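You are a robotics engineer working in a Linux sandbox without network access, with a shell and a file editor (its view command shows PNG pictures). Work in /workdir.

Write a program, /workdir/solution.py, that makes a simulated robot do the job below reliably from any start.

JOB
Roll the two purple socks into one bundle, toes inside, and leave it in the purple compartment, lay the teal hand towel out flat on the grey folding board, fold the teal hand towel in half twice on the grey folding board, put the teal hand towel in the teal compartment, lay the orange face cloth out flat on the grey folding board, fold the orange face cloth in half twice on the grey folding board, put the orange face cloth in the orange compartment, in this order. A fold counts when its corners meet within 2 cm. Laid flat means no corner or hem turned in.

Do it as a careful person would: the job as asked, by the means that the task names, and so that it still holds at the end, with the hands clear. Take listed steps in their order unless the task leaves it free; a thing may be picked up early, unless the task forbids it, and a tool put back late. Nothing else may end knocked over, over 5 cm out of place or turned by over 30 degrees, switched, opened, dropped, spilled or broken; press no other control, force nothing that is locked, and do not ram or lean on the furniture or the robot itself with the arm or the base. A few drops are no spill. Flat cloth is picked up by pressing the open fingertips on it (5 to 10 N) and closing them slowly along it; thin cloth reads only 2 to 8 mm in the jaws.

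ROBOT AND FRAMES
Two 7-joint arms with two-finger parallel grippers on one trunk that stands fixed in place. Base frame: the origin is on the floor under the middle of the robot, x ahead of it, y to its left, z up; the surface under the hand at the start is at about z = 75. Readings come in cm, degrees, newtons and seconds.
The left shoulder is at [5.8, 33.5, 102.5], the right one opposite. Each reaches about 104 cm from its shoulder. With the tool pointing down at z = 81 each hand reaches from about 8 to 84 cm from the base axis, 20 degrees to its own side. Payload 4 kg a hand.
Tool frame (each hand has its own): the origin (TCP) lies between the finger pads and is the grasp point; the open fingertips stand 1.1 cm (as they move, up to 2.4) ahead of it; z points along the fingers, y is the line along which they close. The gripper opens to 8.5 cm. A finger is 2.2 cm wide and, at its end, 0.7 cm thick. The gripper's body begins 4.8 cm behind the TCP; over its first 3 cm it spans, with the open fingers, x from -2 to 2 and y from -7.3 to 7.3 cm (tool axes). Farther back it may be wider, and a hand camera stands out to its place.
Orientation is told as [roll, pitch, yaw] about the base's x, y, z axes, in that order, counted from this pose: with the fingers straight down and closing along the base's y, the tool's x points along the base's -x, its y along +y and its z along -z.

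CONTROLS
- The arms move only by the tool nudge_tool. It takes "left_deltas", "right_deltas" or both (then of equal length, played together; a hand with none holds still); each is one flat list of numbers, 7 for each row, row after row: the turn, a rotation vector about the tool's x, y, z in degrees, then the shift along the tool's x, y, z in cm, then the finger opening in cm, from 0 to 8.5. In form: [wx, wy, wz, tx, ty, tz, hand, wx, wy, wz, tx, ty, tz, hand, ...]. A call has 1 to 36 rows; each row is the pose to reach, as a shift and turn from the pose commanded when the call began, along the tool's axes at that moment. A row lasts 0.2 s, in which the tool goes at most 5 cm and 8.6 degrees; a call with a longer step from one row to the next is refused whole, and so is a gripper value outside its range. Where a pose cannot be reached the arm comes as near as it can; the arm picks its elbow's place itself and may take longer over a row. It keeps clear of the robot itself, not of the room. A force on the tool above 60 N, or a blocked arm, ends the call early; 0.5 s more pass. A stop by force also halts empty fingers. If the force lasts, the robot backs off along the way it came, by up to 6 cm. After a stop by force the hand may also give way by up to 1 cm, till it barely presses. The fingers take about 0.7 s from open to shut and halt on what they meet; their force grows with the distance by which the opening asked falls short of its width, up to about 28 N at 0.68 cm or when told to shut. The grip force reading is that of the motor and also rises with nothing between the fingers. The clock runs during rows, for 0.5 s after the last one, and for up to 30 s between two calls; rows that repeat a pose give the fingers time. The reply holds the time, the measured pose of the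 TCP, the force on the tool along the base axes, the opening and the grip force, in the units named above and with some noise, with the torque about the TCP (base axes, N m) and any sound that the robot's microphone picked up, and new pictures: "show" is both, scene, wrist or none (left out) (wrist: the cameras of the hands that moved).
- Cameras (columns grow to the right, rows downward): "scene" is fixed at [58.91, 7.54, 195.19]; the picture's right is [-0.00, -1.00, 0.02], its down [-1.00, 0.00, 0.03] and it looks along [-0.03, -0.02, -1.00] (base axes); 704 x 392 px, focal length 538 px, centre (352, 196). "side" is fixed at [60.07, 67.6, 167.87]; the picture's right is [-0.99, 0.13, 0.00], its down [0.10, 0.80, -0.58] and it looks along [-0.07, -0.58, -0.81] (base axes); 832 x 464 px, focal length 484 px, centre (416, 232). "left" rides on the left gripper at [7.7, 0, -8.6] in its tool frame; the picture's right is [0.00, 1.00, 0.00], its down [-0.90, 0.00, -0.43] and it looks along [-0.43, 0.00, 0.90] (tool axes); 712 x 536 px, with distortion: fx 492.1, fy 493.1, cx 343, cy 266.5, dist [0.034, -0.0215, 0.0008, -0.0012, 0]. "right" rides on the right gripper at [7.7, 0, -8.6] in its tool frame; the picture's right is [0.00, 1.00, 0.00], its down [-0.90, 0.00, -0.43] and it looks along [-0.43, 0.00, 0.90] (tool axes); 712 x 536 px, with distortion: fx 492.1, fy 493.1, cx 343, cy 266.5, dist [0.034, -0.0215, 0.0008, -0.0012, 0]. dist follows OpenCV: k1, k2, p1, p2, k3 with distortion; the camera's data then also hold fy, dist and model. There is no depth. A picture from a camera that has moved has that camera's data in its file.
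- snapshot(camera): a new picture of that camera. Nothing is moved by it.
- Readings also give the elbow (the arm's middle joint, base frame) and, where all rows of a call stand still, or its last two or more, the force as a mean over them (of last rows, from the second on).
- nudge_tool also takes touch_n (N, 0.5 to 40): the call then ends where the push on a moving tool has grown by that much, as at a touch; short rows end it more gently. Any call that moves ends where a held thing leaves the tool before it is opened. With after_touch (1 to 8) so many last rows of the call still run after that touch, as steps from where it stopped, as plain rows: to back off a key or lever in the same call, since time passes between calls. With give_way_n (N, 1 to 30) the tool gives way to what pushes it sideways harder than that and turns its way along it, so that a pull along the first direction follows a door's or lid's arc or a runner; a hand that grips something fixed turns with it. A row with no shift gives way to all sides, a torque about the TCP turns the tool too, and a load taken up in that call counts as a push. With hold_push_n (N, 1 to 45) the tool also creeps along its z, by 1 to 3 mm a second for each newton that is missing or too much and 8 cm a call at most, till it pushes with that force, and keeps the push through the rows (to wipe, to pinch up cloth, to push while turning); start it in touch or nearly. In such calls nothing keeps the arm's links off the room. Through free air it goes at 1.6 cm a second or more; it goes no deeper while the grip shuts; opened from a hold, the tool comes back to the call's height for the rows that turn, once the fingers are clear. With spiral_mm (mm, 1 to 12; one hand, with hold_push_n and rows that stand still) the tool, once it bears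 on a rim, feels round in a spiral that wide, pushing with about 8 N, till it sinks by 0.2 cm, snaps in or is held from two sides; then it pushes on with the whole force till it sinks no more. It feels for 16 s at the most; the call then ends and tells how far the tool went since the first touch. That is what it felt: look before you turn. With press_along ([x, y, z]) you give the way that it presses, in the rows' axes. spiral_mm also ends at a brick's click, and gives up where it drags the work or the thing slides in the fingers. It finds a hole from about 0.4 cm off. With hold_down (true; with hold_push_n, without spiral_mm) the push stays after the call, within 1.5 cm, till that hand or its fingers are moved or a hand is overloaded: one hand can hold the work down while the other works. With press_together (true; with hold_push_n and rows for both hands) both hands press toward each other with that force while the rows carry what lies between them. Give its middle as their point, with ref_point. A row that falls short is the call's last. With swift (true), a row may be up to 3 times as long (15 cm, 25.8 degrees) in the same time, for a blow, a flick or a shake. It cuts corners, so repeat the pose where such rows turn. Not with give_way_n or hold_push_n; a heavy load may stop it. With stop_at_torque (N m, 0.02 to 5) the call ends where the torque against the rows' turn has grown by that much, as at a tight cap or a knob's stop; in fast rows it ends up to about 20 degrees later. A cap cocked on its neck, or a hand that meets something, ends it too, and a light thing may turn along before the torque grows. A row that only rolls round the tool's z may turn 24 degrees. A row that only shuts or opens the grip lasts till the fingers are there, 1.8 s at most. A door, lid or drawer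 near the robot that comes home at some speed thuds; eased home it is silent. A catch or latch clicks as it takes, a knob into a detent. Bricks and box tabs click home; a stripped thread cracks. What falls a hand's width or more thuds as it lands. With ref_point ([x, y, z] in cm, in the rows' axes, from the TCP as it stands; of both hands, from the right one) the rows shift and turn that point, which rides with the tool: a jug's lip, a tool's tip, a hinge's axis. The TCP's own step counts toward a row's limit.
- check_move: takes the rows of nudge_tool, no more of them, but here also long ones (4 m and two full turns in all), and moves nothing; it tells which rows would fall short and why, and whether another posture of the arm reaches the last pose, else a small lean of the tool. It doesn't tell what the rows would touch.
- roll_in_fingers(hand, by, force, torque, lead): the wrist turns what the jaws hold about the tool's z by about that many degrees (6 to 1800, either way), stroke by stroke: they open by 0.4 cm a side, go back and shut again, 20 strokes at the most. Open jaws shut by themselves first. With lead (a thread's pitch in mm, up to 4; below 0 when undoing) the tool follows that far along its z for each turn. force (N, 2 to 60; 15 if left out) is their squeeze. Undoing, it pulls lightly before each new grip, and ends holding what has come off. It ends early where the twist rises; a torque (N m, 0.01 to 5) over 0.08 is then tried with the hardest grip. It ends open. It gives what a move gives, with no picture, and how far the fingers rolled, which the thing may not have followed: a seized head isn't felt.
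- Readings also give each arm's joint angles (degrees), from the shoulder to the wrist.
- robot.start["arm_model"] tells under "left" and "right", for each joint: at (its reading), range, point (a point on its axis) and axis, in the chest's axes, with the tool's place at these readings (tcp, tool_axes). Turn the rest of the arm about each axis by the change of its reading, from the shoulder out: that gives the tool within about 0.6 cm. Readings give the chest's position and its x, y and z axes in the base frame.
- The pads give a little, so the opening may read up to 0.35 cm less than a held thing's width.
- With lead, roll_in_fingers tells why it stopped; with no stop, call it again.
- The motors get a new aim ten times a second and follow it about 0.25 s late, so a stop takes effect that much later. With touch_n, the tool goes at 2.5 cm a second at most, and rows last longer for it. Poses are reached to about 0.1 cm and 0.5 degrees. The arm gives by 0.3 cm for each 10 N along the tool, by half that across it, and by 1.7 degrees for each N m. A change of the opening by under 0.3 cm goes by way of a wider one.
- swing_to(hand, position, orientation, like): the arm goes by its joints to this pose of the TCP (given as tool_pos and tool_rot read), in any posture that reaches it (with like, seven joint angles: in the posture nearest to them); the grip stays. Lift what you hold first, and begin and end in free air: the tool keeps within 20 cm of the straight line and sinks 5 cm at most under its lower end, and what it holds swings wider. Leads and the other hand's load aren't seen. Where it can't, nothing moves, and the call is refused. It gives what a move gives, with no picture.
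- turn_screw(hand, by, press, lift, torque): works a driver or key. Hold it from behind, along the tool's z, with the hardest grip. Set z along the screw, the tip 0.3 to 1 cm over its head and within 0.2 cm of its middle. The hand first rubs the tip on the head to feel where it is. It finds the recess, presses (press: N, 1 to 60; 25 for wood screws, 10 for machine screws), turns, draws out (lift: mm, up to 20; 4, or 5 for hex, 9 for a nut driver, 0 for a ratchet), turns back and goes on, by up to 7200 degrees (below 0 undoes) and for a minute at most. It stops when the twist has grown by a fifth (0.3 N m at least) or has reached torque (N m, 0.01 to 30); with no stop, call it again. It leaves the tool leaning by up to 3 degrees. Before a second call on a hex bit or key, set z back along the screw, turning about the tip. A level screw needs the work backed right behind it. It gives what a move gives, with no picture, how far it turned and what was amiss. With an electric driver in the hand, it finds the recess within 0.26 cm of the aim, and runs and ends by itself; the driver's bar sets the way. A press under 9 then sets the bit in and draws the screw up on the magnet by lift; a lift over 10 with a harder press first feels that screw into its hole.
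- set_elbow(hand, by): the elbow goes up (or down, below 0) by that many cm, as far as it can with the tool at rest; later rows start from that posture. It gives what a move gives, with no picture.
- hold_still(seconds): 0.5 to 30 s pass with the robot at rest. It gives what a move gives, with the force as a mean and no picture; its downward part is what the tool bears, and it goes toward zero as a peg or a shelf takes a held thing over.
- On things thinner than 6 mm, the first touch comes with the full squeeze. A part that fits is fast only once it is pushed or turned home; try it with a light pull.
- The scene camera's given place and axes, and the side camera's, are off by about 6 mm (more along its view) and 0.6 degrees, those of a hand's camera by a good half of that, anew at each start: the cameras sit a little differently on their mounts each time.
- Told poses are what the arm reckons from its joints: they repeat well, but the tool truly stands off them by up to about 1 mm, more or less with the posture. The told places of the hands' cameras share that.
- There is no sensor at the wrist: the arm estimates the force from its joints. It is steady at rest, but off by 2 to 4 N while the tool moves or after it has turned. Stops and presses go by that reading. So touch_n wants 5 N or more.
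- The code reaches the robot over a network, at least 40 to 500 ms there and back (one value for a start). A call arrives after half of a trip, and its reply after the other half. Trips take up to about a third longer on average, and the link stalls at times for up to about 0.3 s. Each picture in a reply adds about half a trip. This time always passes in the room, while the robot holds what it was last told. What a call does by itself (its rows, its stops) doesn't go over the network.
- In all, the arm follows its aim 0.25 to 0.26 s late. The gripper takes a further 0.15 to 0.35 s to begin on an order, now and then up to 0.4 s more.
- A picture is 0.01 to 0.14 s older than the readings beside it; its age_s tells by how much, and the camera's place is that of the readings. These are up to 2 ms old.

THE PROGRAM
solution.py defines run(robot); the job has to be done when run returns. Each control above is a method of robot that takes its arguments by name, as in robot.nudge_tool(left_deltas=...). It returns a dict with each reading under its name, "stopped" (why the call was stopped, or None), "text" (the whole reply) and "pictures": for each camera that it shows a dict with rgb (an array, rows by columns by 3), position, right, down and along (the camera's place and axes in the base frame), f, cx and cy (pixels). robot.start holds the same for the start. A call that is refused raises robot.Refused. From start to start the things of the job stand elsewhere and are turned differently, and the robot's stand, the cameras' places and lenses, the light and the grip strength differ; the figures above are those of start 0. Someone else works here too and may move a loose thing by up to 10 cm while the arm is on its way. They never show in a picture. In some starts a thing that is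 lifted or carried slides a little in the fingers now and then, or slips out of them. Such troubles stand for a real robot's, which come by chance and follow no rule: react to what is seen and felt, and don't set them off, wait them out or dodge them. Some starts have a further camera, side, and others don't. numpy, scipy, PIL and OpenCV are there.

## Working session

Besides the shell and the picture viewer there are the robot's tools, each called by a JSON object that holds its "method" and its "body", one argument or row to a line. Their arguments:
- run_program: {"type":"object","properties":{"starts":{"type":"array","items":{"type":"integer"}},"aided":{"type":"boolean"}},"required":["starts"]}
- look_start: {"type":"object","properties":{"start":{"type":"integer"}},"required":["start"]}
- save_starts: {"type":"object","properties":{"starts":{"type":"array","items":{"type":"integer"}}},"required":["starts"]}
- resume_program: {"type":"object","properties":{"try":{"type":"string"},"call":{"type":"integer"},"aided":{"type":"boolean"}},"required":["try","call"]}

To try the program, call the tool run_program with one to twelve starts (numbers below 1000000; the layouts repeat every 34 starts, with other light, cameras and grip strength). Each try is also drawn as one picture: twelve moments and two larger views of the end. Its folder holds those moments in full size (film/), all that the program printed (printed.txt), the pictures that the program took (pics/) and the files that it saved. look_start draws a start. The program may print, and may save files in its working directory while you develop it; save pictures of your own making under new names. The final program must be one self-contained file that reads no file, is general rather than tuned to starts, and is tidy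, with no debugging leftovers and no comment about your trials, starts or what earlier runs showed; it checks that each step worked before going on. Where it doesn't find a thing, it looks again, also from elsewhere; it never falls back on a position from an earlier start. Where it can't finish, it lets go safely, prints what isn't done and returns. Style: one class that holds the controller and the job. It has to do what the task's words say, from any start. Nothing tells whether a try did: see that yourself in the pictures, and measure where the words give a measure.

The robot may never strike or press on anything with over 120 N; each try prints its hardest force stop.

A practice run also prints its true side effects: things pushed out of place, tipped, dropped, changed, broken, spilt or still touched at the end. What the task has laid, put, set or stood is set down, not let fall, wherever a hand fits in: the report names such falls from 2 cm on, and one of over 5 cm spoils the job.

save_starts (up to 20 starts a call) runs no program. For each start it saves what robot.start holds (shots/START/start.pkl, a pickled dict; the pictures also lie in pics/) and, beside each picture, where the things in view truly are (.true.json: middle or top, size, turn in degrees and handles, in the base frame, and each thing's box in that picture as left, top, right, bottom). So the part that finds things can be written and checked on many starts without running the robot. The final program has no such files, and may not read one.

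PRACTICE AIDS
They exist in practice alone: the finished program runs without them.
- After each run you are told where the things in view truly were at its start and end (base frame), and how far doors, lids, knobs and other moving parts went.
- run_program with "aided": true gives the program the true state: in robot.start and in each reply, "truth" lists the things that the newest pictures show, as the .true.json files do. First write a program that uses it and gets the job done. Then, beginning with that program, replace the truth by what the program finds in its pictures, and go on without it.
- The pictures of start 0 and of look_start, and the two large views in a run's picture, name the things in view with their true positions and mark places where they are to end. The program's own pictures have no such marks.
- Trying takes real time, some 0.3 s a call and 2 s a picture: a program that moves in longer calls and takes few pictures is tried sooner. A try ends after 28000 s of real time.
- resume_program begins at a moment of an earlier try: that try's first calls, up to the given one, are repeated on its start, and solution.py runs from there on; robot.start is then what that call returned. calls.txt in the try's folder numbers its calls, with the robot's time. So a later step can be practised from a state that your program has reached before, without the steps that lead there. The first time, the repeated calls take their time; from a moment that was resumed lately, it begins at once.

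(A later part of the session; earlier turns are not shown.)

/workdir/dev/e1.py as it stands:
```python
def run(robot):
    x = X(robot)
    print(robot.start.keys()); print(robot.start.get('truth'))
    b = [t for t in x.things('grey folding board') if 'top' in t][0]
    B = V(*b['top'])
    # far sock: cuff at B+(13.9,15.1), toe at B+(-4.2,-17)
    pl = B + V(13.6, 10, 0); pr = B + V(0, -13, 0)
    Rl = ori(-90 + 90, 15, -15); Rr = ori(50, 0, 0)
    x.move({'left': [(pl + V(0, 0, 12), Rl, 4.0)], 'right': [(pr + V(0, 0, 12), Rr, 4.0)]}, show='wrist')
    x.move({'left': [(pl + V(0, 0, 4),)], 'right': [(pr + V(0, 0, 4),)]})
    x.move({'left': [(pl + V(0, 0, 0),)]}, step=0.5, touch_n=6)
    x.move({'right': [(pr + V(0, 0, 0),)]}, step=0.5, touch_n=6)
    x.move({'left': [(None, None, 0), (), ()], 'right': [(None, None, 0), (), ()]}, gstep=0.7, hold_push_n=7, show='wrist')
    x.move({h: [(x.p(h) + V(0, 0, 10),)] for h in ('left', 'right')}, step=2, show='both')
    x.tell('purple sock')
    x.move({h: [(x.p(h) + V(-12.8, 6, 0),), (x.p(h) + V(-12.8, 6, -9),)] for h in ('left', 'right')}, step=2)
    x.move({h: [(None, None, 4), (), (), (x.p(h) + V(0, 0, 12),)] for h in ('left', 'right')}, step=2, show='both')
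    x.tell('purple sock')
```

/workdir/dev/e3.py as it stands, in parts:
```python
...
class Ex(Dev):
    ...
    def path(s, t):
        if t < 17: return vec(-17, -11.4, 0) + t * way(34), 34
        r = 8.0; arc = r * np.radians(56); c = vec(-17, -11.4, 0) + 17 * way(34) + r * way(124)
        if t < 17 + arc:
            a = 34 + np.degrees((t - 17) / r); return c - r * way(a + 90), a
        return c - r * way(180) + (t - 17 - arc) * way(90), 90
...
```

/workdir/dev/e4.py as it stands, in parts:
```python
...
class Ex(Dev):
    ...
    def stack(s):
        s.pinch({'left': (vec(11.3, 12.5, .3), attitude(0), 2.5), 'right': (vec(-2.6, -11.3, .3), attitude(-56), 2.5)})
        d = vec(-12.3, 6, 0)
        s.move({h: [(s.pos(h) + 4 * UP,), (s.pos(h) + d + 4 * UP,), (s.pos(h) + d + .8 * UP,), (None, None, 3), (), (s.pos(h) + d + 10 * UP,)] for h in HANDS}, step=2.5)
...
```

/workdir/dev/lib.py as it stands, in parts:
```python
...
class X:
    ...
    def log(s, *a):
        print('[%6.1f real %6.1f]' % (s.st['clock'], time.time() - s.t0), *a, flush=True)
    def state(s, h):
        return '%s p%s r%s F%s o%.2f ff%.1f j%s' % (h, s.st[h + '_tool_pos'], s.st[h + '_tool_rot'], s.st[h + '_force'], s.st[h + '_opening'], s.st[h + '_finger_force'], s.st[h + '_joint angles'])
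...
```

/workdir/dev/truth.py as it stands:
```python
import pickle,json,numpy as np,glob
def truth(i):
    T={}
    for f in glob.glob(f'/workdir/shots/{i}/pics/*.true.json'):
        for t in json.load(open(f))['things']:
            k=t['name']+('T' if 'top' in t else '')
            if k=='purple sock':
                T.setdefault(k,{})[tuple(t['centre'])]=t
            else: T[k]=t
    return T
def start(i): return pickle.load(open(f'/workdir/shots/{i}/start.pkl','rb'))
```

```bash
cd /workdir && python3 - <<'E'
import sys; sys.path.insert(0,'dev')
from truth import *
from scipy.spatial.transform import Rotation as R
for i in range(0,40,5):
    d=start(i)
    for h in('left','right'):
        c=d['pictures'][h]; A=R.from_euler('xyz',d[h+'_tool_rot'],degrees=True).as_matrix()@np.diag([-1.,1,-1])
        print(i,h,(A.T@(c['position']-d[h+'_tool_pos'])).round(1),(A.T@c['along']).round(2),c['f'],c['cx'],c['cy'],c['rgb'].shape,np.round(d[h+'_tool_pos']),np.round(d[h+'_tool_rot']),np.round(d[h+'_joint angles']), np.round(d['chest position'],1) if h=='left' else '')
print([(j['range']) for j in d['arm_model']['left']['joints']] if 'joints' in d['arm_model']['left'] else d['arm_model']['left'])
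print(sorted({(round(truth(i)['grey folding boardT']['top'][0]),round(truth(i)['grey folding boardT']['top'][1]),i) for i in range(34)}))
E
```

```text
0 left [ 7.7  0.  -8.6] [-0.43  0.    0.9 ] 492.1 343.0 266.5 (536, 712, 3) [ 47.  27. 108.] [0. 0. 0.] [-26.  22. -51.  82.  17.  84. 156.] [  0.    0.  102.5]
0 right [ 7.8  0.  -8.6] [-0.43  0.    0.9 ] 492.1 343.0 266.5 (536, 712, 3) [ 45.  -8. 106.] [0. 0. 0.] [ 20.  24. -20.  76.   8.  82. 140.] 
5 left [ 7.6 -0.  -8.6] [-0.43  0.    0.9 ] 492.1 343.0 266.5 (536, 712, 3) [ 53.  34. 100.] [ 0. -0.  0.] [-40.  46. -78.  83.  44.  86. 143.] [  0.    0.  102.5]
5 right [ 7.6  0.2 -8.6] [-0.43 -0.    0.9 ] 492.1 343.0 266.5 (536, 712, 3) [ 45. -11. 109.] [ 0. -0. -0.] [ 14.  20. -25.  75.   8.  86. 143.] 
10 left [ 7.7  0.  -8.5] [-0.43  0.    0.9 ] 492.1 343.0 266.5 (536, 712, 3) [ 51.  36. 101.] [0. 0. 0.] [  27.   26.   48.   87.  -19.   76. -158.] [  0.   -0.  102.5]
10 right [ 7.9 -0.1 -8.7] [-0.43  0.    0.9 ] 492.1 343.0 266.5 (536, 712, 3) [ 45. -10. 109.] [0. 0. 0.] [ 13.  21. -26.  75.   9.  86. 142.] 
15 left [ 7.7 -0.  -8.6] [-0.43 -0.    0.9 ] 492.1 343.0 266.5 (536, 712, 3) [ 50.  37. 109.] [-0. -0.  0.] [  34.   26.   64.   78.  -23.   90. -152.] [ -0.    0.  102.5]
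15 right [ 7.7  0.2 -8.6] [-0.43 -0.    0.9 ] 492.1 343.0 266.5 (536, 712, 3) [ 44. -14. 108.] [ 0. -0. -0.] [ -1.  20. -40.  81.  13.  84. 141.] 
20 left [ 7.7  0.  -8.6] [-0.43  0.    0.9 ] 492.1 343.0 266.5 (536, 712, 3) [ 49.  23. 106.] [0. 0. 0.] [ -2.  20. -21.  80.   7.  81. 160.] [  0.    0.  102.5]
20 right [ 7.8  0.  -8.6] [-0.43  0.    0.9 ] 492.1 343.0 266.5 (536, 712, 3) [ 51. -20. 104.] [-0. -0.  0.] [-12.  29. -48.  78.  22.  82. 145.] 
25 left [ 7.7 -0.  -8.6] [-0.43  0.    0.9 ] 492.1 343.0 266.5 (536, 712, 3) [ 47.  28. 107.] [ 0. -0.  0.] [-36.  26. -66.  85.  24.  85. 149.] [  0.    0.  102.5]
25 right [ 7.5 -0.2 -8.6] [-0.43  0.    0.9 ] 492.1 343.0 266.5 (536, 712, 3) [ 44. -15. 108.] [-0.  0. -0.] [ -2.  19. -40.  82.  12.  83. 142.] 
30 left [ 7.7  0.  -8.6] [-0.43 -0.    0.9 ] 492.1 343.0 266.5 (536, 712, 3) [ 50.  36. 106.] [ 0. -0.  0.] [  34.   25.   60.   82.  -22.   85. -156.] [ -0.    0.  102.5]
30 right [ 7.7 -0.2 -8.6] [-0.43  0.    0.9 ] 492.1 343.0 266.5 (536, 712, 3) [ 45. -12. 110.] [ 0.  0. -0.] [ 13.  19. -24.  75.   8.  88. 144.] 
35 left [ 7.7 -0.1 -8.6] [-0.43  0.    0.9 ] 492.1 343.0 266.5 (536, 712, 3) [ 45.  30. 109.] [-0. -0.  0.] [-46.  39. -96.  84.  40.  98. 135.] [ -0.   -0.  102.5]
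35 right [ 7.5  0.1 -8.6] [-0.43  0.    0.9 ] 492.1 343.0 266.5 (536, 712, 3) [ 44. -12. 107.] [0. 0. 0.] [  3.  21. -37.  81.  13.  82. 140.] 
{'at': [-45.95, 39.37, -95.51, 84.29, 39.66, 97.75, 135.3], 'range': [[-175.0, 175.0], [-126.0, 126.0], [-175.0, 175.0], [2.0, 145.0], [-175.0, 175.0], [-117.0, 117.0], [-175.0, 175.0]], 'point': [[6.0, 33.0, -12.84], [5.61, 33.37, 0.0], [14.44, 43.41, 16.26], [23.33, 52.69, 32.93], [37.63, 37.87, 36.2], [45.08, 30.48, 37.66], [45.11, 30.44, 20.91]], 'axis': [[0.0, 0.0, -1.0], [-0.7187, 0.6953, 0.0], [0.4411, 0.4559, 0.773], [0.6041, 0.4862, -0.6314], [0.7044, -0.6964, 0.1376], [0.703, 0.7112, 0.001], [0.0026, -0.0012, -1.0]], 'slides': [False, False, False, False, False, False, False], 'tcp': [45.14, 30.43, 6.71], 'tool_axes': [[-1.0, -0.0006, -0.0026], [-0.0006, 1.0, -0.0012], [0.0026, -0.0012, -1.0]]}
[(46, 51, 4), (54, -1, 6), (54, -1, 23), (54, 4, 9), (54, 4, 14), (54, 9, 18), (58, -1, 3), (58, -1, 8), (58, -1, 24), (58, -1, 29), (58, -1, 30), (58, -1, 31), (58, 4, 28), (63, -2, 17), (64, -1, 13), (64, -1, 25), (64, -1, 26), (64, 4, 2), (64, 4, 10), (64, 4, 15), (64, 4, 16), (64, 4, 21), (64, 4, 22), (64, 4, 27), (64, 4, 32), (64, 9, 7), (64, 9, 33), (64, 14, 19), (68, -1, 1), (68, -1, 5), (68, -1, 20), (68, 4, 0), (68, 4, 11), (68, 4, 12)]
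```

```bash
mkdir -p /workdir/dev/old && cd /workdir/dev && mv lib.py e1.py e2.py e3.py e4.py core.py old/ 2>/dev/null; cat > a_head.py <<'E'
"""Roll a pair of socks, fold two cloths and sort all three into their compartments.

All places are in the folding board's frame: the origin on the middle of its top,
u away from the robot, v to the left, z up, in cm.
"""
import re

import cv2
import numpy as np
from scipy import ndimage, optimize
from scipy.spatial.transform import Rotation

HANDS = ('left', 'right')
SIDE = {'left': 1, 'right': -1}
OPEN = 8.5
UP = np.array([0.0, 0.0, 1.0])
DOWN = np.diag([-1.0, 1.0, -1.0])
CAMERA = np.array([7.7, 0.0, -8.6])
CAMERA_AIM = np.array([-0.43, 0.0, 0.903])
POSTURE = (0, 35, -20, 80, 0, 70)

MAT = (18.0, 21.0)
FLOOR = -0.7
CLOTH_SIZE = {'teal': (40.0, 25.0), 'orange': (25.0, 25.0)}

CELL = 0.1
U, V = np.meshgrid(np.arange(24, -26, -CELL), np.arange(64, -64, -CELL), indexing='ij')
GRID = np.stack([U, V, 0 * U], -1)
ON_MAT = (np.abs(U) < MAT[0] - 0.2) & (np.abs(V) < MAT[1] - 0.2)
AT_BOARD = (np.abs(U) < MAT[0] + 6) & (np.abs(V) < MAT[1] + 3.5)


class GaveUp(Exception):
    pass


def vec(*values):
    return np.array(values, float)


def at(point, z):
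    return vec(point[0], point[1], z)


def length(v):
    return float(np.linalg.norm(v))


def unit(v):
    return v / max(length(v), 1e-9)


def way(degrees):
    return vec(np.cos(np.radians(degrees)), np.sin(np.radians(degrees)), 0)


def heading(v):
    return float(np.degrees(np.arctan2(v[1], v[0])))


def wrap(degrees, around=0.0, period=360.0):
    return (degrees - around + period / 2) % period - period / 2 + around


def turn(axis, degrees):
    return Rotation.from_rotvec(unit(axis) * np.radians(degrees)).as_matrix()


def tilt(toward, degrees):
    """The turn that makes downward fingers point toward a heading."""
    return turn(way(toward - 90), degrees)


def attitude(yaw, lean=0.0, toward=0.0):
    return tilt(toward, lean) @ turn(UP, yaw) @ DOWN


def angle_between(a, b):
    return float(np.degrees(Rotation.from_matrix(a.T @ b).magnitude()))


def tip_ahead(opening):
    return 2.4 - 1.3 * (opening / OPEN) ** 2


def over(tip, axes, opening):
    """The TCP that puts the fingertips' middle over tip and their lowest edge at its height."""
    low = 1.0 * abs(axes[2, 0]) + (opening / 2 + 0.6) * abs(axes[2, 1])
    return tip + low * UP - tip_ahead(opening) * axes[:, 2]


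def disc(radius):
    size = 2 * round(radius / CELL) + 1
    return cv2.getStructuringElement(cv2.MORPH_ELLIPSE, (size, size))


def morph(mask, how, radius):
    return cv2.morphologyEx(mask.astype('u1'), how, disc(radius)) > 0


def area(mask):
    return float(mask.sum()) * CELL ** 2


def blobs(mask, least):
    """The mask's connected parts of at least that area, holes filled, the largest first."""
    labels, count = ndimage.label(mask)
    sizes = np.bincount(labels.ravel(), minlength=count + 1)[1:] * CELL ** 2
    return [ndimage.binary_fill_holes(labels == k + 1) for k in np.argsort(-sizes) if sizes[k] >= least]


def resample(line, step):
    run = np.r_[0, np.cumsum(np.linalg.norm(np.diff(line, axis=0), axis=1))]
    return np.stack([np.interp(np.arange(0, run[-1], step), run, column) for column in line.T], -1)


def outline(mask):
    """The mask's rim, anticlockwise, one point a millimetre."""
    rim = max(cv2.findContours(mask.astype('u1'), cv2.RETR_EXTERNAL, cv2.CHAIN_APPROX_NONE)[0], key=len)[:, 0]
    rim = ndimage.gaussian_filter1d(GRID[rim[:, 1], rim[:, 0]], 1.5, axis=0, mode='wrap')
    rim = resample(np.vstack([rim, rim[:1]]), 0.1)
    return rim if np.cross(rim, np.roll(rim, -1, 0))[:, 2].sum() > 0 else rim[::-1]


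def box(mask):
    """The corners of a roughly oblong mask: near left, near right, far right, far left."""
    rim = outline(mask)
    yaw = wrap(cv2.minAreaRect(rim[:, :2].astype('f4'))[2], 0, 90)
    return np.array([rim[np.argmax(rim @ way(yaw + a))] + 0.15 * way(yaw + a) for a in (135, 225, 315, 45)])

E
cat > b_arm.py <<'E'

class Job:
    def __init__(self, robot):
        self.robot = robot
        self.state = dict(robot.start)
        self.grip = {hand: OPEN for hand in HANDS}
        self.origin, self.axes = np.zeros(3), np.eye(3)
        self.mount = {hand: np.zeros(6) for hand in HANDS}
        self.white = {}
        self.bins = {}

    # Arms

    def pos(self, hand):
        return self.axes.T @ (vec(*self.state[hand + '_tool_pos']) - self.origin)

    def rot(self, hand):
        told = Rotation.from_euler('xyz', self.state[hand + '_tool_rot'], degrees=True)
        return self.axes.T @ told.as_matrix() @ DOWN

    def tip(self, hand):
        return self.pos(hand) + tip_ahead(self.grip[hand]) * self.rot(hand)[:, 2]

    def holds(self, hand):
        return self.grip[hand] == 0 and self.state[hand + '_opening'] > 0.09

    def local(self, *point):
        return self.axes.T @ (vec(*point) - self.origin)

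    def shoulder(self, hand):
        return self.local(6.0, 33.5 * SIDE[hand], 102.5)

    def nearer_hand(self, *points):
        return min(HANDS, key=lambda hand: max(length(p - self.shoulder(hand)) for p in points))

    def wrist_yaw(self, hand, yaw, period=360.0):
        """The yaw that equals this one and lies in the middle of what the wrist can turn."""
        middle = 150 if period == 360 else 75
        return wrap(yaw, middle * SIDE[hand] - heading(self.axes[:, 0]), period)

    def reaches(self, hand, point, axes):
        """Whether the arm gets there with its elbow up and its wrist neither straight nor at its stop."""
        arm = point - 31.0 * axes[:, 2] - self.shoulder(hand)
        span = length(arm)
        if not 30 < span < 71.5 or length(arm - 42 * UP) < 37:
            return False
        along = arm / span
        rise = unit(UP - along * along[2])
        bend = np.arccos((span ** 2 + 31.4 ** 2 - 42.1 ** 2) / (2 * span * 31.4))
        forearm = along * np.cos(bend) - rise * np.sin(bend)
        beneath = -along * np.sin(bend) - rise * np.cos(bend)
        return forearm @ axes[:, 2] > -0.3 and beneath @ axes[:, 2] > 0.2

    def fit(self, hand, tip, axes, opening=0.0):
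        """A pose with the fingertips at tip, leaning only as far from axes as the arm's reach demands."""
        outward = heading(tip - self.shoulder(hand))
        for lean in range(0, 64, 2):
            leans = [turn(axes[:, 1], s * lean) for s in (1, -1)] + [tilt(outward, s * max(lean - 8, 0)) for s in (1, -1)]
            for option in leans:
                pose = over(tip, option @ axes, opening), option @ axes
                if self.reaches(hand, *pose):
                    return pose
        axes = tilt(outward, 50) @ axes
        return over(tip, axes, opening), axes

    def call(self, name, **args):
        reply = getattr(self.robot, name)(**args)
        self.state.update(reply)
        return reply

    def move(self, paths, step=4.6, spin=8.2, show=None, retries=3, **options):
        """Take the hands through their waypoints (position, axes, opening; None or nothing keeps one)."""
        now = {h: (self.pos(h), self.rot(h), self.grip[h]) for h in paths}
        base, rows = dict(now), {h: [] for h in paths}
        for k in range(max(map(len, paths.values()))):
            goal, count = {}, 1
            for h, path in paths.items():
                given = (tuple(path[k]) if k < len(path) else ()) + (None,) * 3
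                goal[h] = tuple(old if new is None else new for old, new in zip(now[h], given))
                count = max(count, length(goal[h][0] - now[h][0]) / step, angle_between(now[h][1], goal[h][1]) / spin)
            count = int(np.ceil(count - 1e-6))
            for h in paths:
                (p0, r0, g0), (p1, r1, g1) = now[h], goal[h]
                swing = Rotation.from_matrix(r0.T @ r1).as_rotvec()
                for f in np.arange(1, count + 1) / count:
                    rows[h].append((p0 + f * (p1 - p0), r0 @ Rotation.from_rotvec(f * swing).as_matrix(), g0 + f * (g1 - g0)))
            now = goal
        total, first = len(next(iter(rows.values()))), 0
        while first < total:
            last = first + 1
            while last < min(total, first + 36) and all(angle_between(base[h][1], rows[h][last][1]) < 170 for h in paths):
                last += 1
            args = dict(options, show=show) if show and last == total else dict(options)
            for h in paths:
                p0, r0, _ = base[h]
                flat = []
                for p, r, g in rows[h][first:last]:
                    flat += [*Rotation.from_matrix(r0.T @ r).as_rotvec(degrees=True), *(r0.T @ (p - p0)), np.clip(g, 0, OPEN)]
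                args[h + '_deltas'] = [round(float(x), 4) for x in flat]
                base[h] = rows[h][last - 1]
                self.grip[h] = base[h][2]
            stopped = self.call('nudge_tool', **args)['stopped']
            if stopped:
                row = re.search(r'row (\d+)', stopped)
                done = min(first + int(row.group(1)), last) - 1 if row else first
                for h in paths:
                    self.grip[h] = rows[h][done][2]
                if 'left the tool' not in stopped or not retries:
                    return False
                rest = {h: rows[h][done:] for h in paths}
                if 'hold_push_n' in options:
                    rest = {h: [(at(p, self.pos(h)[2]), r, g) for p, r, g in rest[h]] for h in paths}
                return self.move(rest, step * 1.02, spin * 1.02, show, retries - 1, **options)
            if any(length(self.pos(h) - base[h][0]) > 2.5 for h in paths):
                return False
            first = last
        return True

    def swing(self, hand, point, axes):
        """Go by the joints to a pose, in the posture that leaves the arm the most room."""
        world = self.axes @ axes
        yaw = wrap(heading(world[:, 1]) - 90, 150 * SIDE[hand])
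        try:
            self.call('swing_to', hand=hand, position=(self.axes @ point + self.origin).tolist(),
                      orientation=Rotation.from_matrix(world @ DOWN).as_euler('xyz', degrees=True).tolist(),
                      like=[*POSTURE, 150 - yaw * SIDE[hand]])
        except self.robot.Refused:
            return False
        return True

    def wound_up(self, hand):
        joints = self.state[hand + '_joint angles']
        yaw = wrap(heading((self.axes @ self.rot(hand))[:, 1]) - 90, 150 * SIDE[hand])
        return (abs(joints[2] - POSTURE[2]) > 55 or abs(joints[4]) > 80 or joints[5] < 0
                or abs(joints[6] + yaw * SIDE[hand] - 150) > 130)

    def travel(self, poses, clear=11.0, show=None):
        """Bring empty hands to these poses (position, axes, opening), passing well above the table."""
        paths = {}
        for h, (point, axes, opening) in poses.items():
            here, held = self.pos(h), self.rot(h)
            start, end = at(here, max(here[2], clear)), at(point, max(point[2], clear))
            yaws = [self.wrist_yaw(h, heading(r[:, 1]) - 90) for r in (held, axes)]
            half = (yaws[1] - yaws[0]) / 2
            one, other = turn(UP, half) @ held, turn(UP, -half) @ axes
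            upright = Rotation.from_matrix([one, other]).mean().as_matrix()
            aim = unit(held[:, 2] + axes[:, 2])
            normal = np.cross(upright[:, 2], aim)
            midway = turn(normal + 1e-9, np.degrees(np.arcsin(min(length(normal), 1)))) @ upright
            paths[h] = [(start,), ((start + end) / 2, midway, opening), (end, axes), (point,), ()]
        arrived = self.move(paths, step=9, spin=17, swift=True, show=show)
        astray = [h for h in poses if self.wound_up(h) or length(self.pos(h) - poses[h][0]) > 1
                  or angle_between(self.rot(h), poses[h][1]) > 4]
        if astray or not arrived:
            for h in astray:
                if self.pos(h)[2] < clear + 4:
                    self.move({h: [(at(self.pos(h), clear + 4),)]})
                self.swing(h, at(poses[h][0], max(poses[h][0][2], clear + 4)), poses[h][1])
            arrived = self.move({h: [poses[h], ()] for h in poses}, show=show)
        return arrived

    def pinch(self, grips, watch=None, push=7.0):
        """Press the open fingertips on cloth and close them; grips: tip, axes, opening and a shift while closing.

        With watch (colour, mask) it first looks whether the thing still lies as it was seen.
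        """
        poses = {h: self.fit(h, tip, axes, width) for h, (tip, axes, width, _) in grips.items()}
        if not self.travel({h: (p + 7 * UP, r, grips[h][2]) for h, (p, r) in poses.items()}, show='wrist' if watch else None):
            return False
        if watch and self.moved(list(grips), *watch):
            return False
        if not self.move({h: [(p + 2 * UP,), (p + 0.9 * UP,), (p + 0.3 * UP,)] for h, (p, r) in poses.items()}, step=3):
            return False
        paths = {}
        for h, (_, _, width, shift) in grips.items():
            closing = [(self.pos(h) + f * shift, None, (1 - f) * width) for f in np.arange(1, 8) / 7]
            paths[h] = [()] * 4 + closing + [()] * 2
        self.move(paths, hold_push_n=push, show='wrist')
        return all(self.holds(h) for h in grips)

    def let_go(self, hands, width=3.0, shift=0 * UP, away=0 * UP):
        """Open while shifting, slide off and rise."""
        paths = {}
        for h in hands:
            p = self.pos(h) + shift
            paths[h] = [(p - shift / 2, None, width / 2), (p, None, width), (), (), (p + away + 0.6 * UP,), (p + 1.2 * away + 3 * UP,),
                        (p + 1.2 * away + 6 * UP,)]
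        self.move(paths, step=3)

E
cat > c_see.py <<'E'
    # Pictures

    def camera(self, name, corrected=True):
        """A camera's last picture with its place and axes (right, down, along) in the board's frame."""
        picture = self.state['pictures'][name]
        axes = self.axes.T @ np.stack([picture[k] for k in ('right', 'down', 'along')], 1)
        place = self.local(*picture['position'])
        if corrected and name in self.mount:
            place, axes = self.remounted(place, axes, self.mount[name])
        return picture, place, axes

    @staticmethod
    def remounted(place, axes, error):
        return place + axes @ error[:3], axes @ Rotation.from_rotvec(error[3:], degrees=True).as_matrix()

    def sample(self, name, points, corrected=True):
        """What a camera shows at these points: log colour, and how steeply each is seen (0 where it isn't)."""
        picture, place, axes = self.camera(name, corrected)
        rays = (points - place).astype('f4')
        x, y, depth = np.moveaxis(rays @ axes.astype('f4'), -1, 0)
        x, y = (np.clip(k / np.maximum(depth, 1e-3), -3, 3) for k in (x, y))
        r2 = x * x + y * y
        seen = (depth > 1) & (r2 < 2.5)
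        if name in HANDS:
            seen &= (y < 0.09) | (np.abs(x) < 0.27) & (self.grip[name] > 8)
        if 'dist' in picture:
            k1, k2, p1, p2, k3 = map(float, picture['dist'])
            q = 1 + r2 * (k1 + r2 * (k2 + r2 * k3))
            x, y = x * q + 2 * p1 * x * y + p2 * (r2 + 2 * x * x), y * q + p1 * (r2 + 2 * y * y) + 2 * p2 * x * y
        col, row = picture['cx'] + picture['f'] * x, picture['cy'] + picture.get('fy', picture['f']) * y
        height, width = picture['rgb'].shape[:2]
        seen &= (col > 1) & (col < width - 2) & (row > 1) & (row < height - 2)
        smooth = cv2.GaussianBlur(picture['rgb'].astype('f4'), (0, 0), 0.7)
        colour = np.log(cv2.remap(smooth, col.astype('f4'), row.astype('f4'), cv2.INTER_LINEAR) + 4)
        return colour - self.white.get(name, 0), seen * -rays[..., 2] / np.linalg.norm(rays, axis=-1)

    def chart(self, cameras, z):
        """Join the cameras' last pictures into one plan of the table at height z, with the mat's grey as zero."""
        self.plan, best = np.zeros(GRID.shape, 'f4'), np.zeros(U.shape)
        for name in cameras:
            colour, steep = self.sample(name, GRID + z * UP)
            self.plan[steep > best] = colour[steep > best]
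            best = np.maximum(best, steep)
        self.seen = best > 0

    def tints(self):
        r, g, b = np.moveaxis(cv2.GaussianBlur(self.plan, (0, 0), 0.8), -1, 0)
        return r - g, b - g, g

    def coloured(self, colour):
        """Where the plan shows the colour of the socks or of one of the cloths."""
        red, blue, light = self.tints()
        if colour == 'purple':
            mask = (red + blue > 0.3) & (red > 0.05) & (blue > 0.12)
        elif colour == 'orange':
            mask = (red - blue > np.where(ON_MAT, 0.5, 0.8)) & (red > 0.2)
        else:
            mask = (red < -0.2) & (blue > -0.25)
        mask = morph(mask & self.seen & (light > -2.2), cv2.MORPH_OPEN, 0.15)
        if colour == 'teal' and mask.any():
            mask |= morph(mask, cv2.MORPH_CLOSE, 1.5) & (light > np.median(light[mask]) + 0.12)
        return mask

    def eye(self, hand, target, height):
        """A pose from which the hand's camera looks at target, from straight above if the arm reaches."""
        target, yaw = at(target, 0), 90 * SIDE[hand]
        outward = heading(target - self.shoulder(hand))
        for lean in sorted(range(-30, 66, 3), key=abs):
            axes = tilt(outward, lean) @ attitude(yaw, 25.5, -yaw)
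            point = target - axes @ (height * CAMERA_AIM + CAMERA)
            if self.reaches(hand, point, axes):
                break
        return point, axes, OPEN

    def park(self, hand):
        return self.eye(hand, vec(np.clip(self.local(52, 0, 0)[0], -12, 0), 33 * SIDE[hand]), 38)

    def look(self, z, u=None, spread=18.0, v=0.0):
        """Chart the board with both hands' cameras."""
        u = self.middle[0] if u is None else u
        self.travel({h: self.eye(h, vec(u, v + spread * SIDE[h]), 39) for h in HANDS}, show='wrist')
        self.need_pictures(HANDS)
        self.chart(HANDS, z)

    def look_at(self, hand, target, z, height=36.0):
        """Chart a place with one hand's camera; the other hand makes room."""
        poses = {h: self.eye(h, target, height) if h == hand else self.park(h) for h in HANDS}
        self.travel(poses, show='wrist')
        self.need_pictures([hand])
        self.chart([hand], z)

    def need_pictures(self, cameras):
        pictures = dict(self.state.get('pictures') or {})
        for name in cameras:
            if name not in pictures:
                pictures.update(self.call('snapshot', camera=name)['pictures'])
        self.state['pictures'] = pictures

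    def moved(self, hands, colour, mask):
        """Whether the hands' cameras show a thing to lie otherwise than in mask."""
        self.need_pictures(hands)
        self.chart(hands, 0.6)
        near = np.zeros(U.shape, bool)
        for h in hands:
            near |= np.linalg.norm(GRID - at(self.tip(h), 0), axis=-1) < 8
        return area(morph((self.coloured(colour) != mask) & near & self.seen, cv2.MORPH_OPEN, 0.8)) > 6

    # Finding the board and the compartments

    def survey(self):
        for hand in HANDS:
            if self.wound_up(hand):
                self.swing(hand, self.pos(hand), self.rot(hand))
        self.state['pictures'] = self.robot.start['pictures']
        if not self.spot_board():
            for hand in HANDS:
                self.swing(hand, vec(38, 48 * SIDE[hand], 108), attitude(45 * SIDE[hand]))
            self.state['pictures'] = {}
            self.need_pictures(self.robot.start['pictures'])
            if not self.spot_board():
                raise GaveUp('the folding board was not found')
        self.middle = vec(np.clip(self.local(60, 0, 0)[0], -4, 2), np.clip(self.local(60, 0, 0)[1], -5, 5), 0)
        self.touch_board()
        self.calibrate()

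    def spot_board(self):
        """Find roughly, by the fixed cameras, a grey oblong with purple on it and wood round it."""
        x, y = np.meshgrid(np.arange(0, 130, 0.5), np.arange(-110, 130, 0.5), indexing='ij')
        fixed = [name for name in self.state['pictures'] if name not in HANDS]
        warm, purple = np.zeros(x.shape, 'f4'), np.zeros(x.shape, 'f4')
        for name in fixed:
            colour, steep = self.sample(name, np.stack([x, y, 0 * x + 76], -1))
            r, g, b = np.moveaxis(colour, -1, 0)
            warm += (r - b > 0.2) * (steep > 0) / len(fixed)
            purple += (r + b - 2 * g > 0.3) * (b > g) * (steep > 0) / len(fixed)
        best = (0.0,)
        dx, dy = np.meshgrid(*[np.arange(-32, 32.1, 0.5)] * 2, indexing='ij')
        for yaw in range(-88, 90, 2):
            c, s, _ = way(yaw)
            out = np.maximum(np.abs(dx * c + dy * s) - MAT[0], np.abs(dy * c - dx * s) - MAT[1])
            ring, brim, inside = ((k / k.sum()).astype('f4') for k in ((out > 0) & (out < 2.5), (out <= 0) & (out > -2.5), out <= 0))
            score = cv2.filter2D(warm, -1, ring - brim - inside) + cv2.filter2D(purple, -1, inside)
            k = np.unravel_index(np.argmax(score), score.shape)
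            best = max(best, (float(score[k]), x[k], y[k], yaw))
        self.spot_score = best[0]
        if best[0] < 0.45:
            return False
        self.origin, self.axes = vec(best[1], best[2], 76), turn(UP, best[3])
        for name in fixed:
            self.balance(name)
        self.chart(fixed[:1], 0)
        return True

    def balance(self, name):
        """Take the colour in which a camera shows the mat as its white."""
        self.white.pop(name, None)
        colour, steep = self.sample(name, GRID[::5, ::5])
        r, g, b = np.moveaxis(colour, -1, 0)
        grey = ON_MAT[::5, ::5] & (steep > 0) & (np.abs(r + b - 2 * g) < 0.15) & (r - b < 0.15) & (g > 4)
        if grey.sum() > 50:
            self.white[name] = np.median(colour[grey], 0)

    def touch_board(self):
        """Feel the board's height on a bare spot."""
        bare = ndimage.distance_transform_edt(ON_MAT & ~self.coloured('purple')) * CELL
        hand = self.nearer_hand(0 * UP)
        spot = GRID.reshape(-1, 3)[np.argmax(np.minimum(bare, 5) - 0.01 * np.linalg.norm(GRID - self.shoulder(hand), axis=-1))]
        point, axes = self.fit(hand, spot + 2.5 * UP, attitude(90 * SIDE[hand]))
        self.travel({h: (point + 2 * UP, axes, 0) if h == hand else self.park(h) for h in HANDS})
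        self.move({hand: [(point,), (), ()]})
        if not self.move({hand: [(point - 6 * UP,)]}, step=0.3, touch_n=7):
            self.move({hand: [()] * 4}, hold_push_n=5)
            self.origin[2] += (self.pos(hand) - over(0 * UP, self.rot(hand), 0))[2]

    def mat_edges(self, hand):
        """Rays, in the camera's axes, to the mat's edges: for each edge its normal and the rays."""
        _, place, axes = self.camera(hand, False)
        across, found = np.arange(-3, 3.01, 0.05), []
        for k in range(4):
            normal, along = way(90 * k), way(90 * k + 90)
            feet = MAT[k % 2] * normal + np.arange(3 - MAT[1 - k % 2], MAT[1 - k % 2] - 3, 0.5)[:, None] * along
            colour, steep = self.sample(hand, feet[:, None] + across[:, None] * normal, False)
            warmth = ndimage.gaussian_filter1d(colour[..., 0] - colour[..., 2], 1.0, axis=1)
            points = []
            for foot, profile, seen in zip(feet, warmth, steep > 0):
                i = np.argmax(profile > 0.28)
                if 12 < i < len(across) - 8 and seen[i - 12:i + 8].all() and np.abs(profile[i - 12:i - 6]).max() < 0.1:
                    points.append(foot + np.interp(0.28, profile[i - 1:i + 1], across[i - 1:i + 1]) * normal)
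            if len(points) > 8:
                found.append((hand, place, axes, k, (np.array(points) - place) @ axes))
        return found

    def calibrate(self):
        """Fit the board's place and the mounting errors of the hands' cameras to the mat's edges in several views."""
        edges, u = [], self.middle[0]
        for view in range(3):
            if view == 0:
                poses = {h: self.eye(h, vec(u, 16 * SIDE[h]), 39) for h in HANDS}
            else:
                poses = {h: (*self.fit(h, vec((-1, -12)[view - 1], 17 * SIDE[h], 18), attitude((180, 20)[view - 1] * SIDE[h]), OPEN), OPEN)
                         for h in HANDS}
            self.travel(poses, show='wrist')
            self.need_pictures(HANDS)
            for h in HANDS:
                if view == 0:
                    self.balance(h)
                edges += self.mat_edges(h)
        if len({edge[3] for edge in edges}) < 4:
            raise GaveUp('the edges of the folding board were not found')

        def misfit(x):
            parts = [x[5:] / 0.35 * 0.4]
            for hand, place, axes, k, rays in edges:
                place, axes = self.remounted(place, axes, x[5:11] if hand == 'left' else x[11:])
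                rays = rays @ axes.T
                hits = place - rays * place[2] / rays[:, 2:]
                parts.append((hits - at(x, 0)) @ way(90 * k + x[2]) - x[3 + k % 2])
            return np.concatenate([0.25 * parts[0]] + parts[1:])

        self.fitted = optimize.least_squares(misfit, np.r_[0, 0, 0, MAT, np.zeros(12)], loss='soft_l1', f_scale=0.08)
        x = self.fitted.x
        self.mount = {'left': x[5:11], 'right': x[11:]}
        self.origin, self.axes = self.origin + self.axes @ at(x, 0), self.axes @ turn(UP, x[2])

    def compartments(self):
        """The floors of the three compartments in the plan, by colour."""
        red, blue, light = self.tints()
        floors = {'purple': (red + blue > 0.35) & (blue > 0.15), 'teal': (red < -0.3) & (blue > -0.25),
                  'orange': (red - blue > 1.0)}
        found = {}
        for colour, mask in floors.items():
            for part in blobs(morph(mask & self.seen & ~AT_BOARD, cv2.MORPH_OPEN, 0.5), 100):
                _, size, _ = cv2.minAreaRect(outline(part)[:, :2].astype('f4'))
                if area(part) > 0.8 * size[0] * size[1]:
                    found.setdefault(colour, []).append(box(part))
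        return found

    def find_sorter(self):
        """Find the three compartments that lie side by side: by a fixed camera or a hand's, then from close by."""
        def side_by_side():
            found = self.compartments()
            for purple in found.get('purple', []):
                near = {c: min(found[c], key=lambda k: length(k.mean(0) - purple.mean(0))) for c in found}
                if len(near) == 3 and all(length(k.mean(0) - purple.mean(0)) < 24 for k in near.values()):
                    return near
            return None

        self.need_pictures(['scene'])
        self.balance('scene')
        self.chart(['scene'], FLOOR)
        rough = side_by_side()
        places = [np.mean(list(rough.values()), (0, 1))] if rough else []
        for place in places + [vec(0, -42, 0), vec(0, 42, 0)]:
            hand = self.nearer_hand(place)
            self.look_at(hand, place + vec(0, 11 * SIDE[hand], 0), FLOOR, 42)
            self.bins = side_by_side() or rough
            if self.bins:
                return
        raise GaveUp('the compartments were not found')

E
```

```text
(no output)
```

```bash
cd /workdir/dev && ls -la . old && wc -l a_head.py b_arm.py c_see.py && tail -5 c_see.py && cat a_head.py b_arm.py c_see.py > /tmp/x.py && python3 -c "import ast;ast.parse(open('/tmp/x.py').read());print('ok')"
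```

```text
.:
total 68
drwxr-xr-x 3 agent agent  4096 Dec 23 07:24 .
drwxr-xr-x 8 agent agent  4096 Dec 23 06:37 ..
-rw-r--r-- 1 agent agent  3836 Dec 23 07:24 a_head.py
-rw-r--r-- 1 agent agent  9621 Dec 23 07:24 b_arm.py
-rw-r--r-- 1 agent agent 13394 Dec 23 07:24 c_see.py
-rw-r--r-- 1 agent agent  3252 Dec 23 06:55 dev.py
-rw-r--r-- 1 agent agent  2268 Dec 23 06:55 fake.py
-rw-r--r-- 1 agent agent   701 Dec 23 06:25 mont.py
drwxr-xr-x 2 agent agent  4096 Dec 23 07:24 old
-rw-r--r-- 1 agent agent   427 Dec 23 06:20 truth.py
-rw-r--r-- 1 agent agent  2437 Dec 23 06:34 v1.py
-rw-r--r-- 1 agent agent  1434 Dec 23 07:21 v2.py

old:
total 56
drwxr-xr-x 2 agent agent  4096 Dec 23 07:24 .
drwxr-xr-x 3 agent agent  4096 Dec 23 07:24 ..
-rw-r--r-- 1 agent agent  7611 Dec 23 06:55 core.py
-rw-r--r-- 1 agent agent  1150 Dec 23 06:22 e1.py
-rw-r--r-- 1 agent agent  2855 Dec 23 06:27 e2.py
-rw-r--r-- 1 agent agent  7951 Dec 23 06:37 e3.py
-rw-r--r-- 1 agent agent 13322 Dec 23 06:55 e4.py
-rw-r--r-- 1 agent agent  6895 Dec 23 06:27 lib.py
  130 a_head.py
  189 b_arm.py
  260 c_see.py
  579 total
            self.bins = side_by_side() or rough
            if self.bins:
                return
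        raise GaveUp('the compartments were not found')

ok
```

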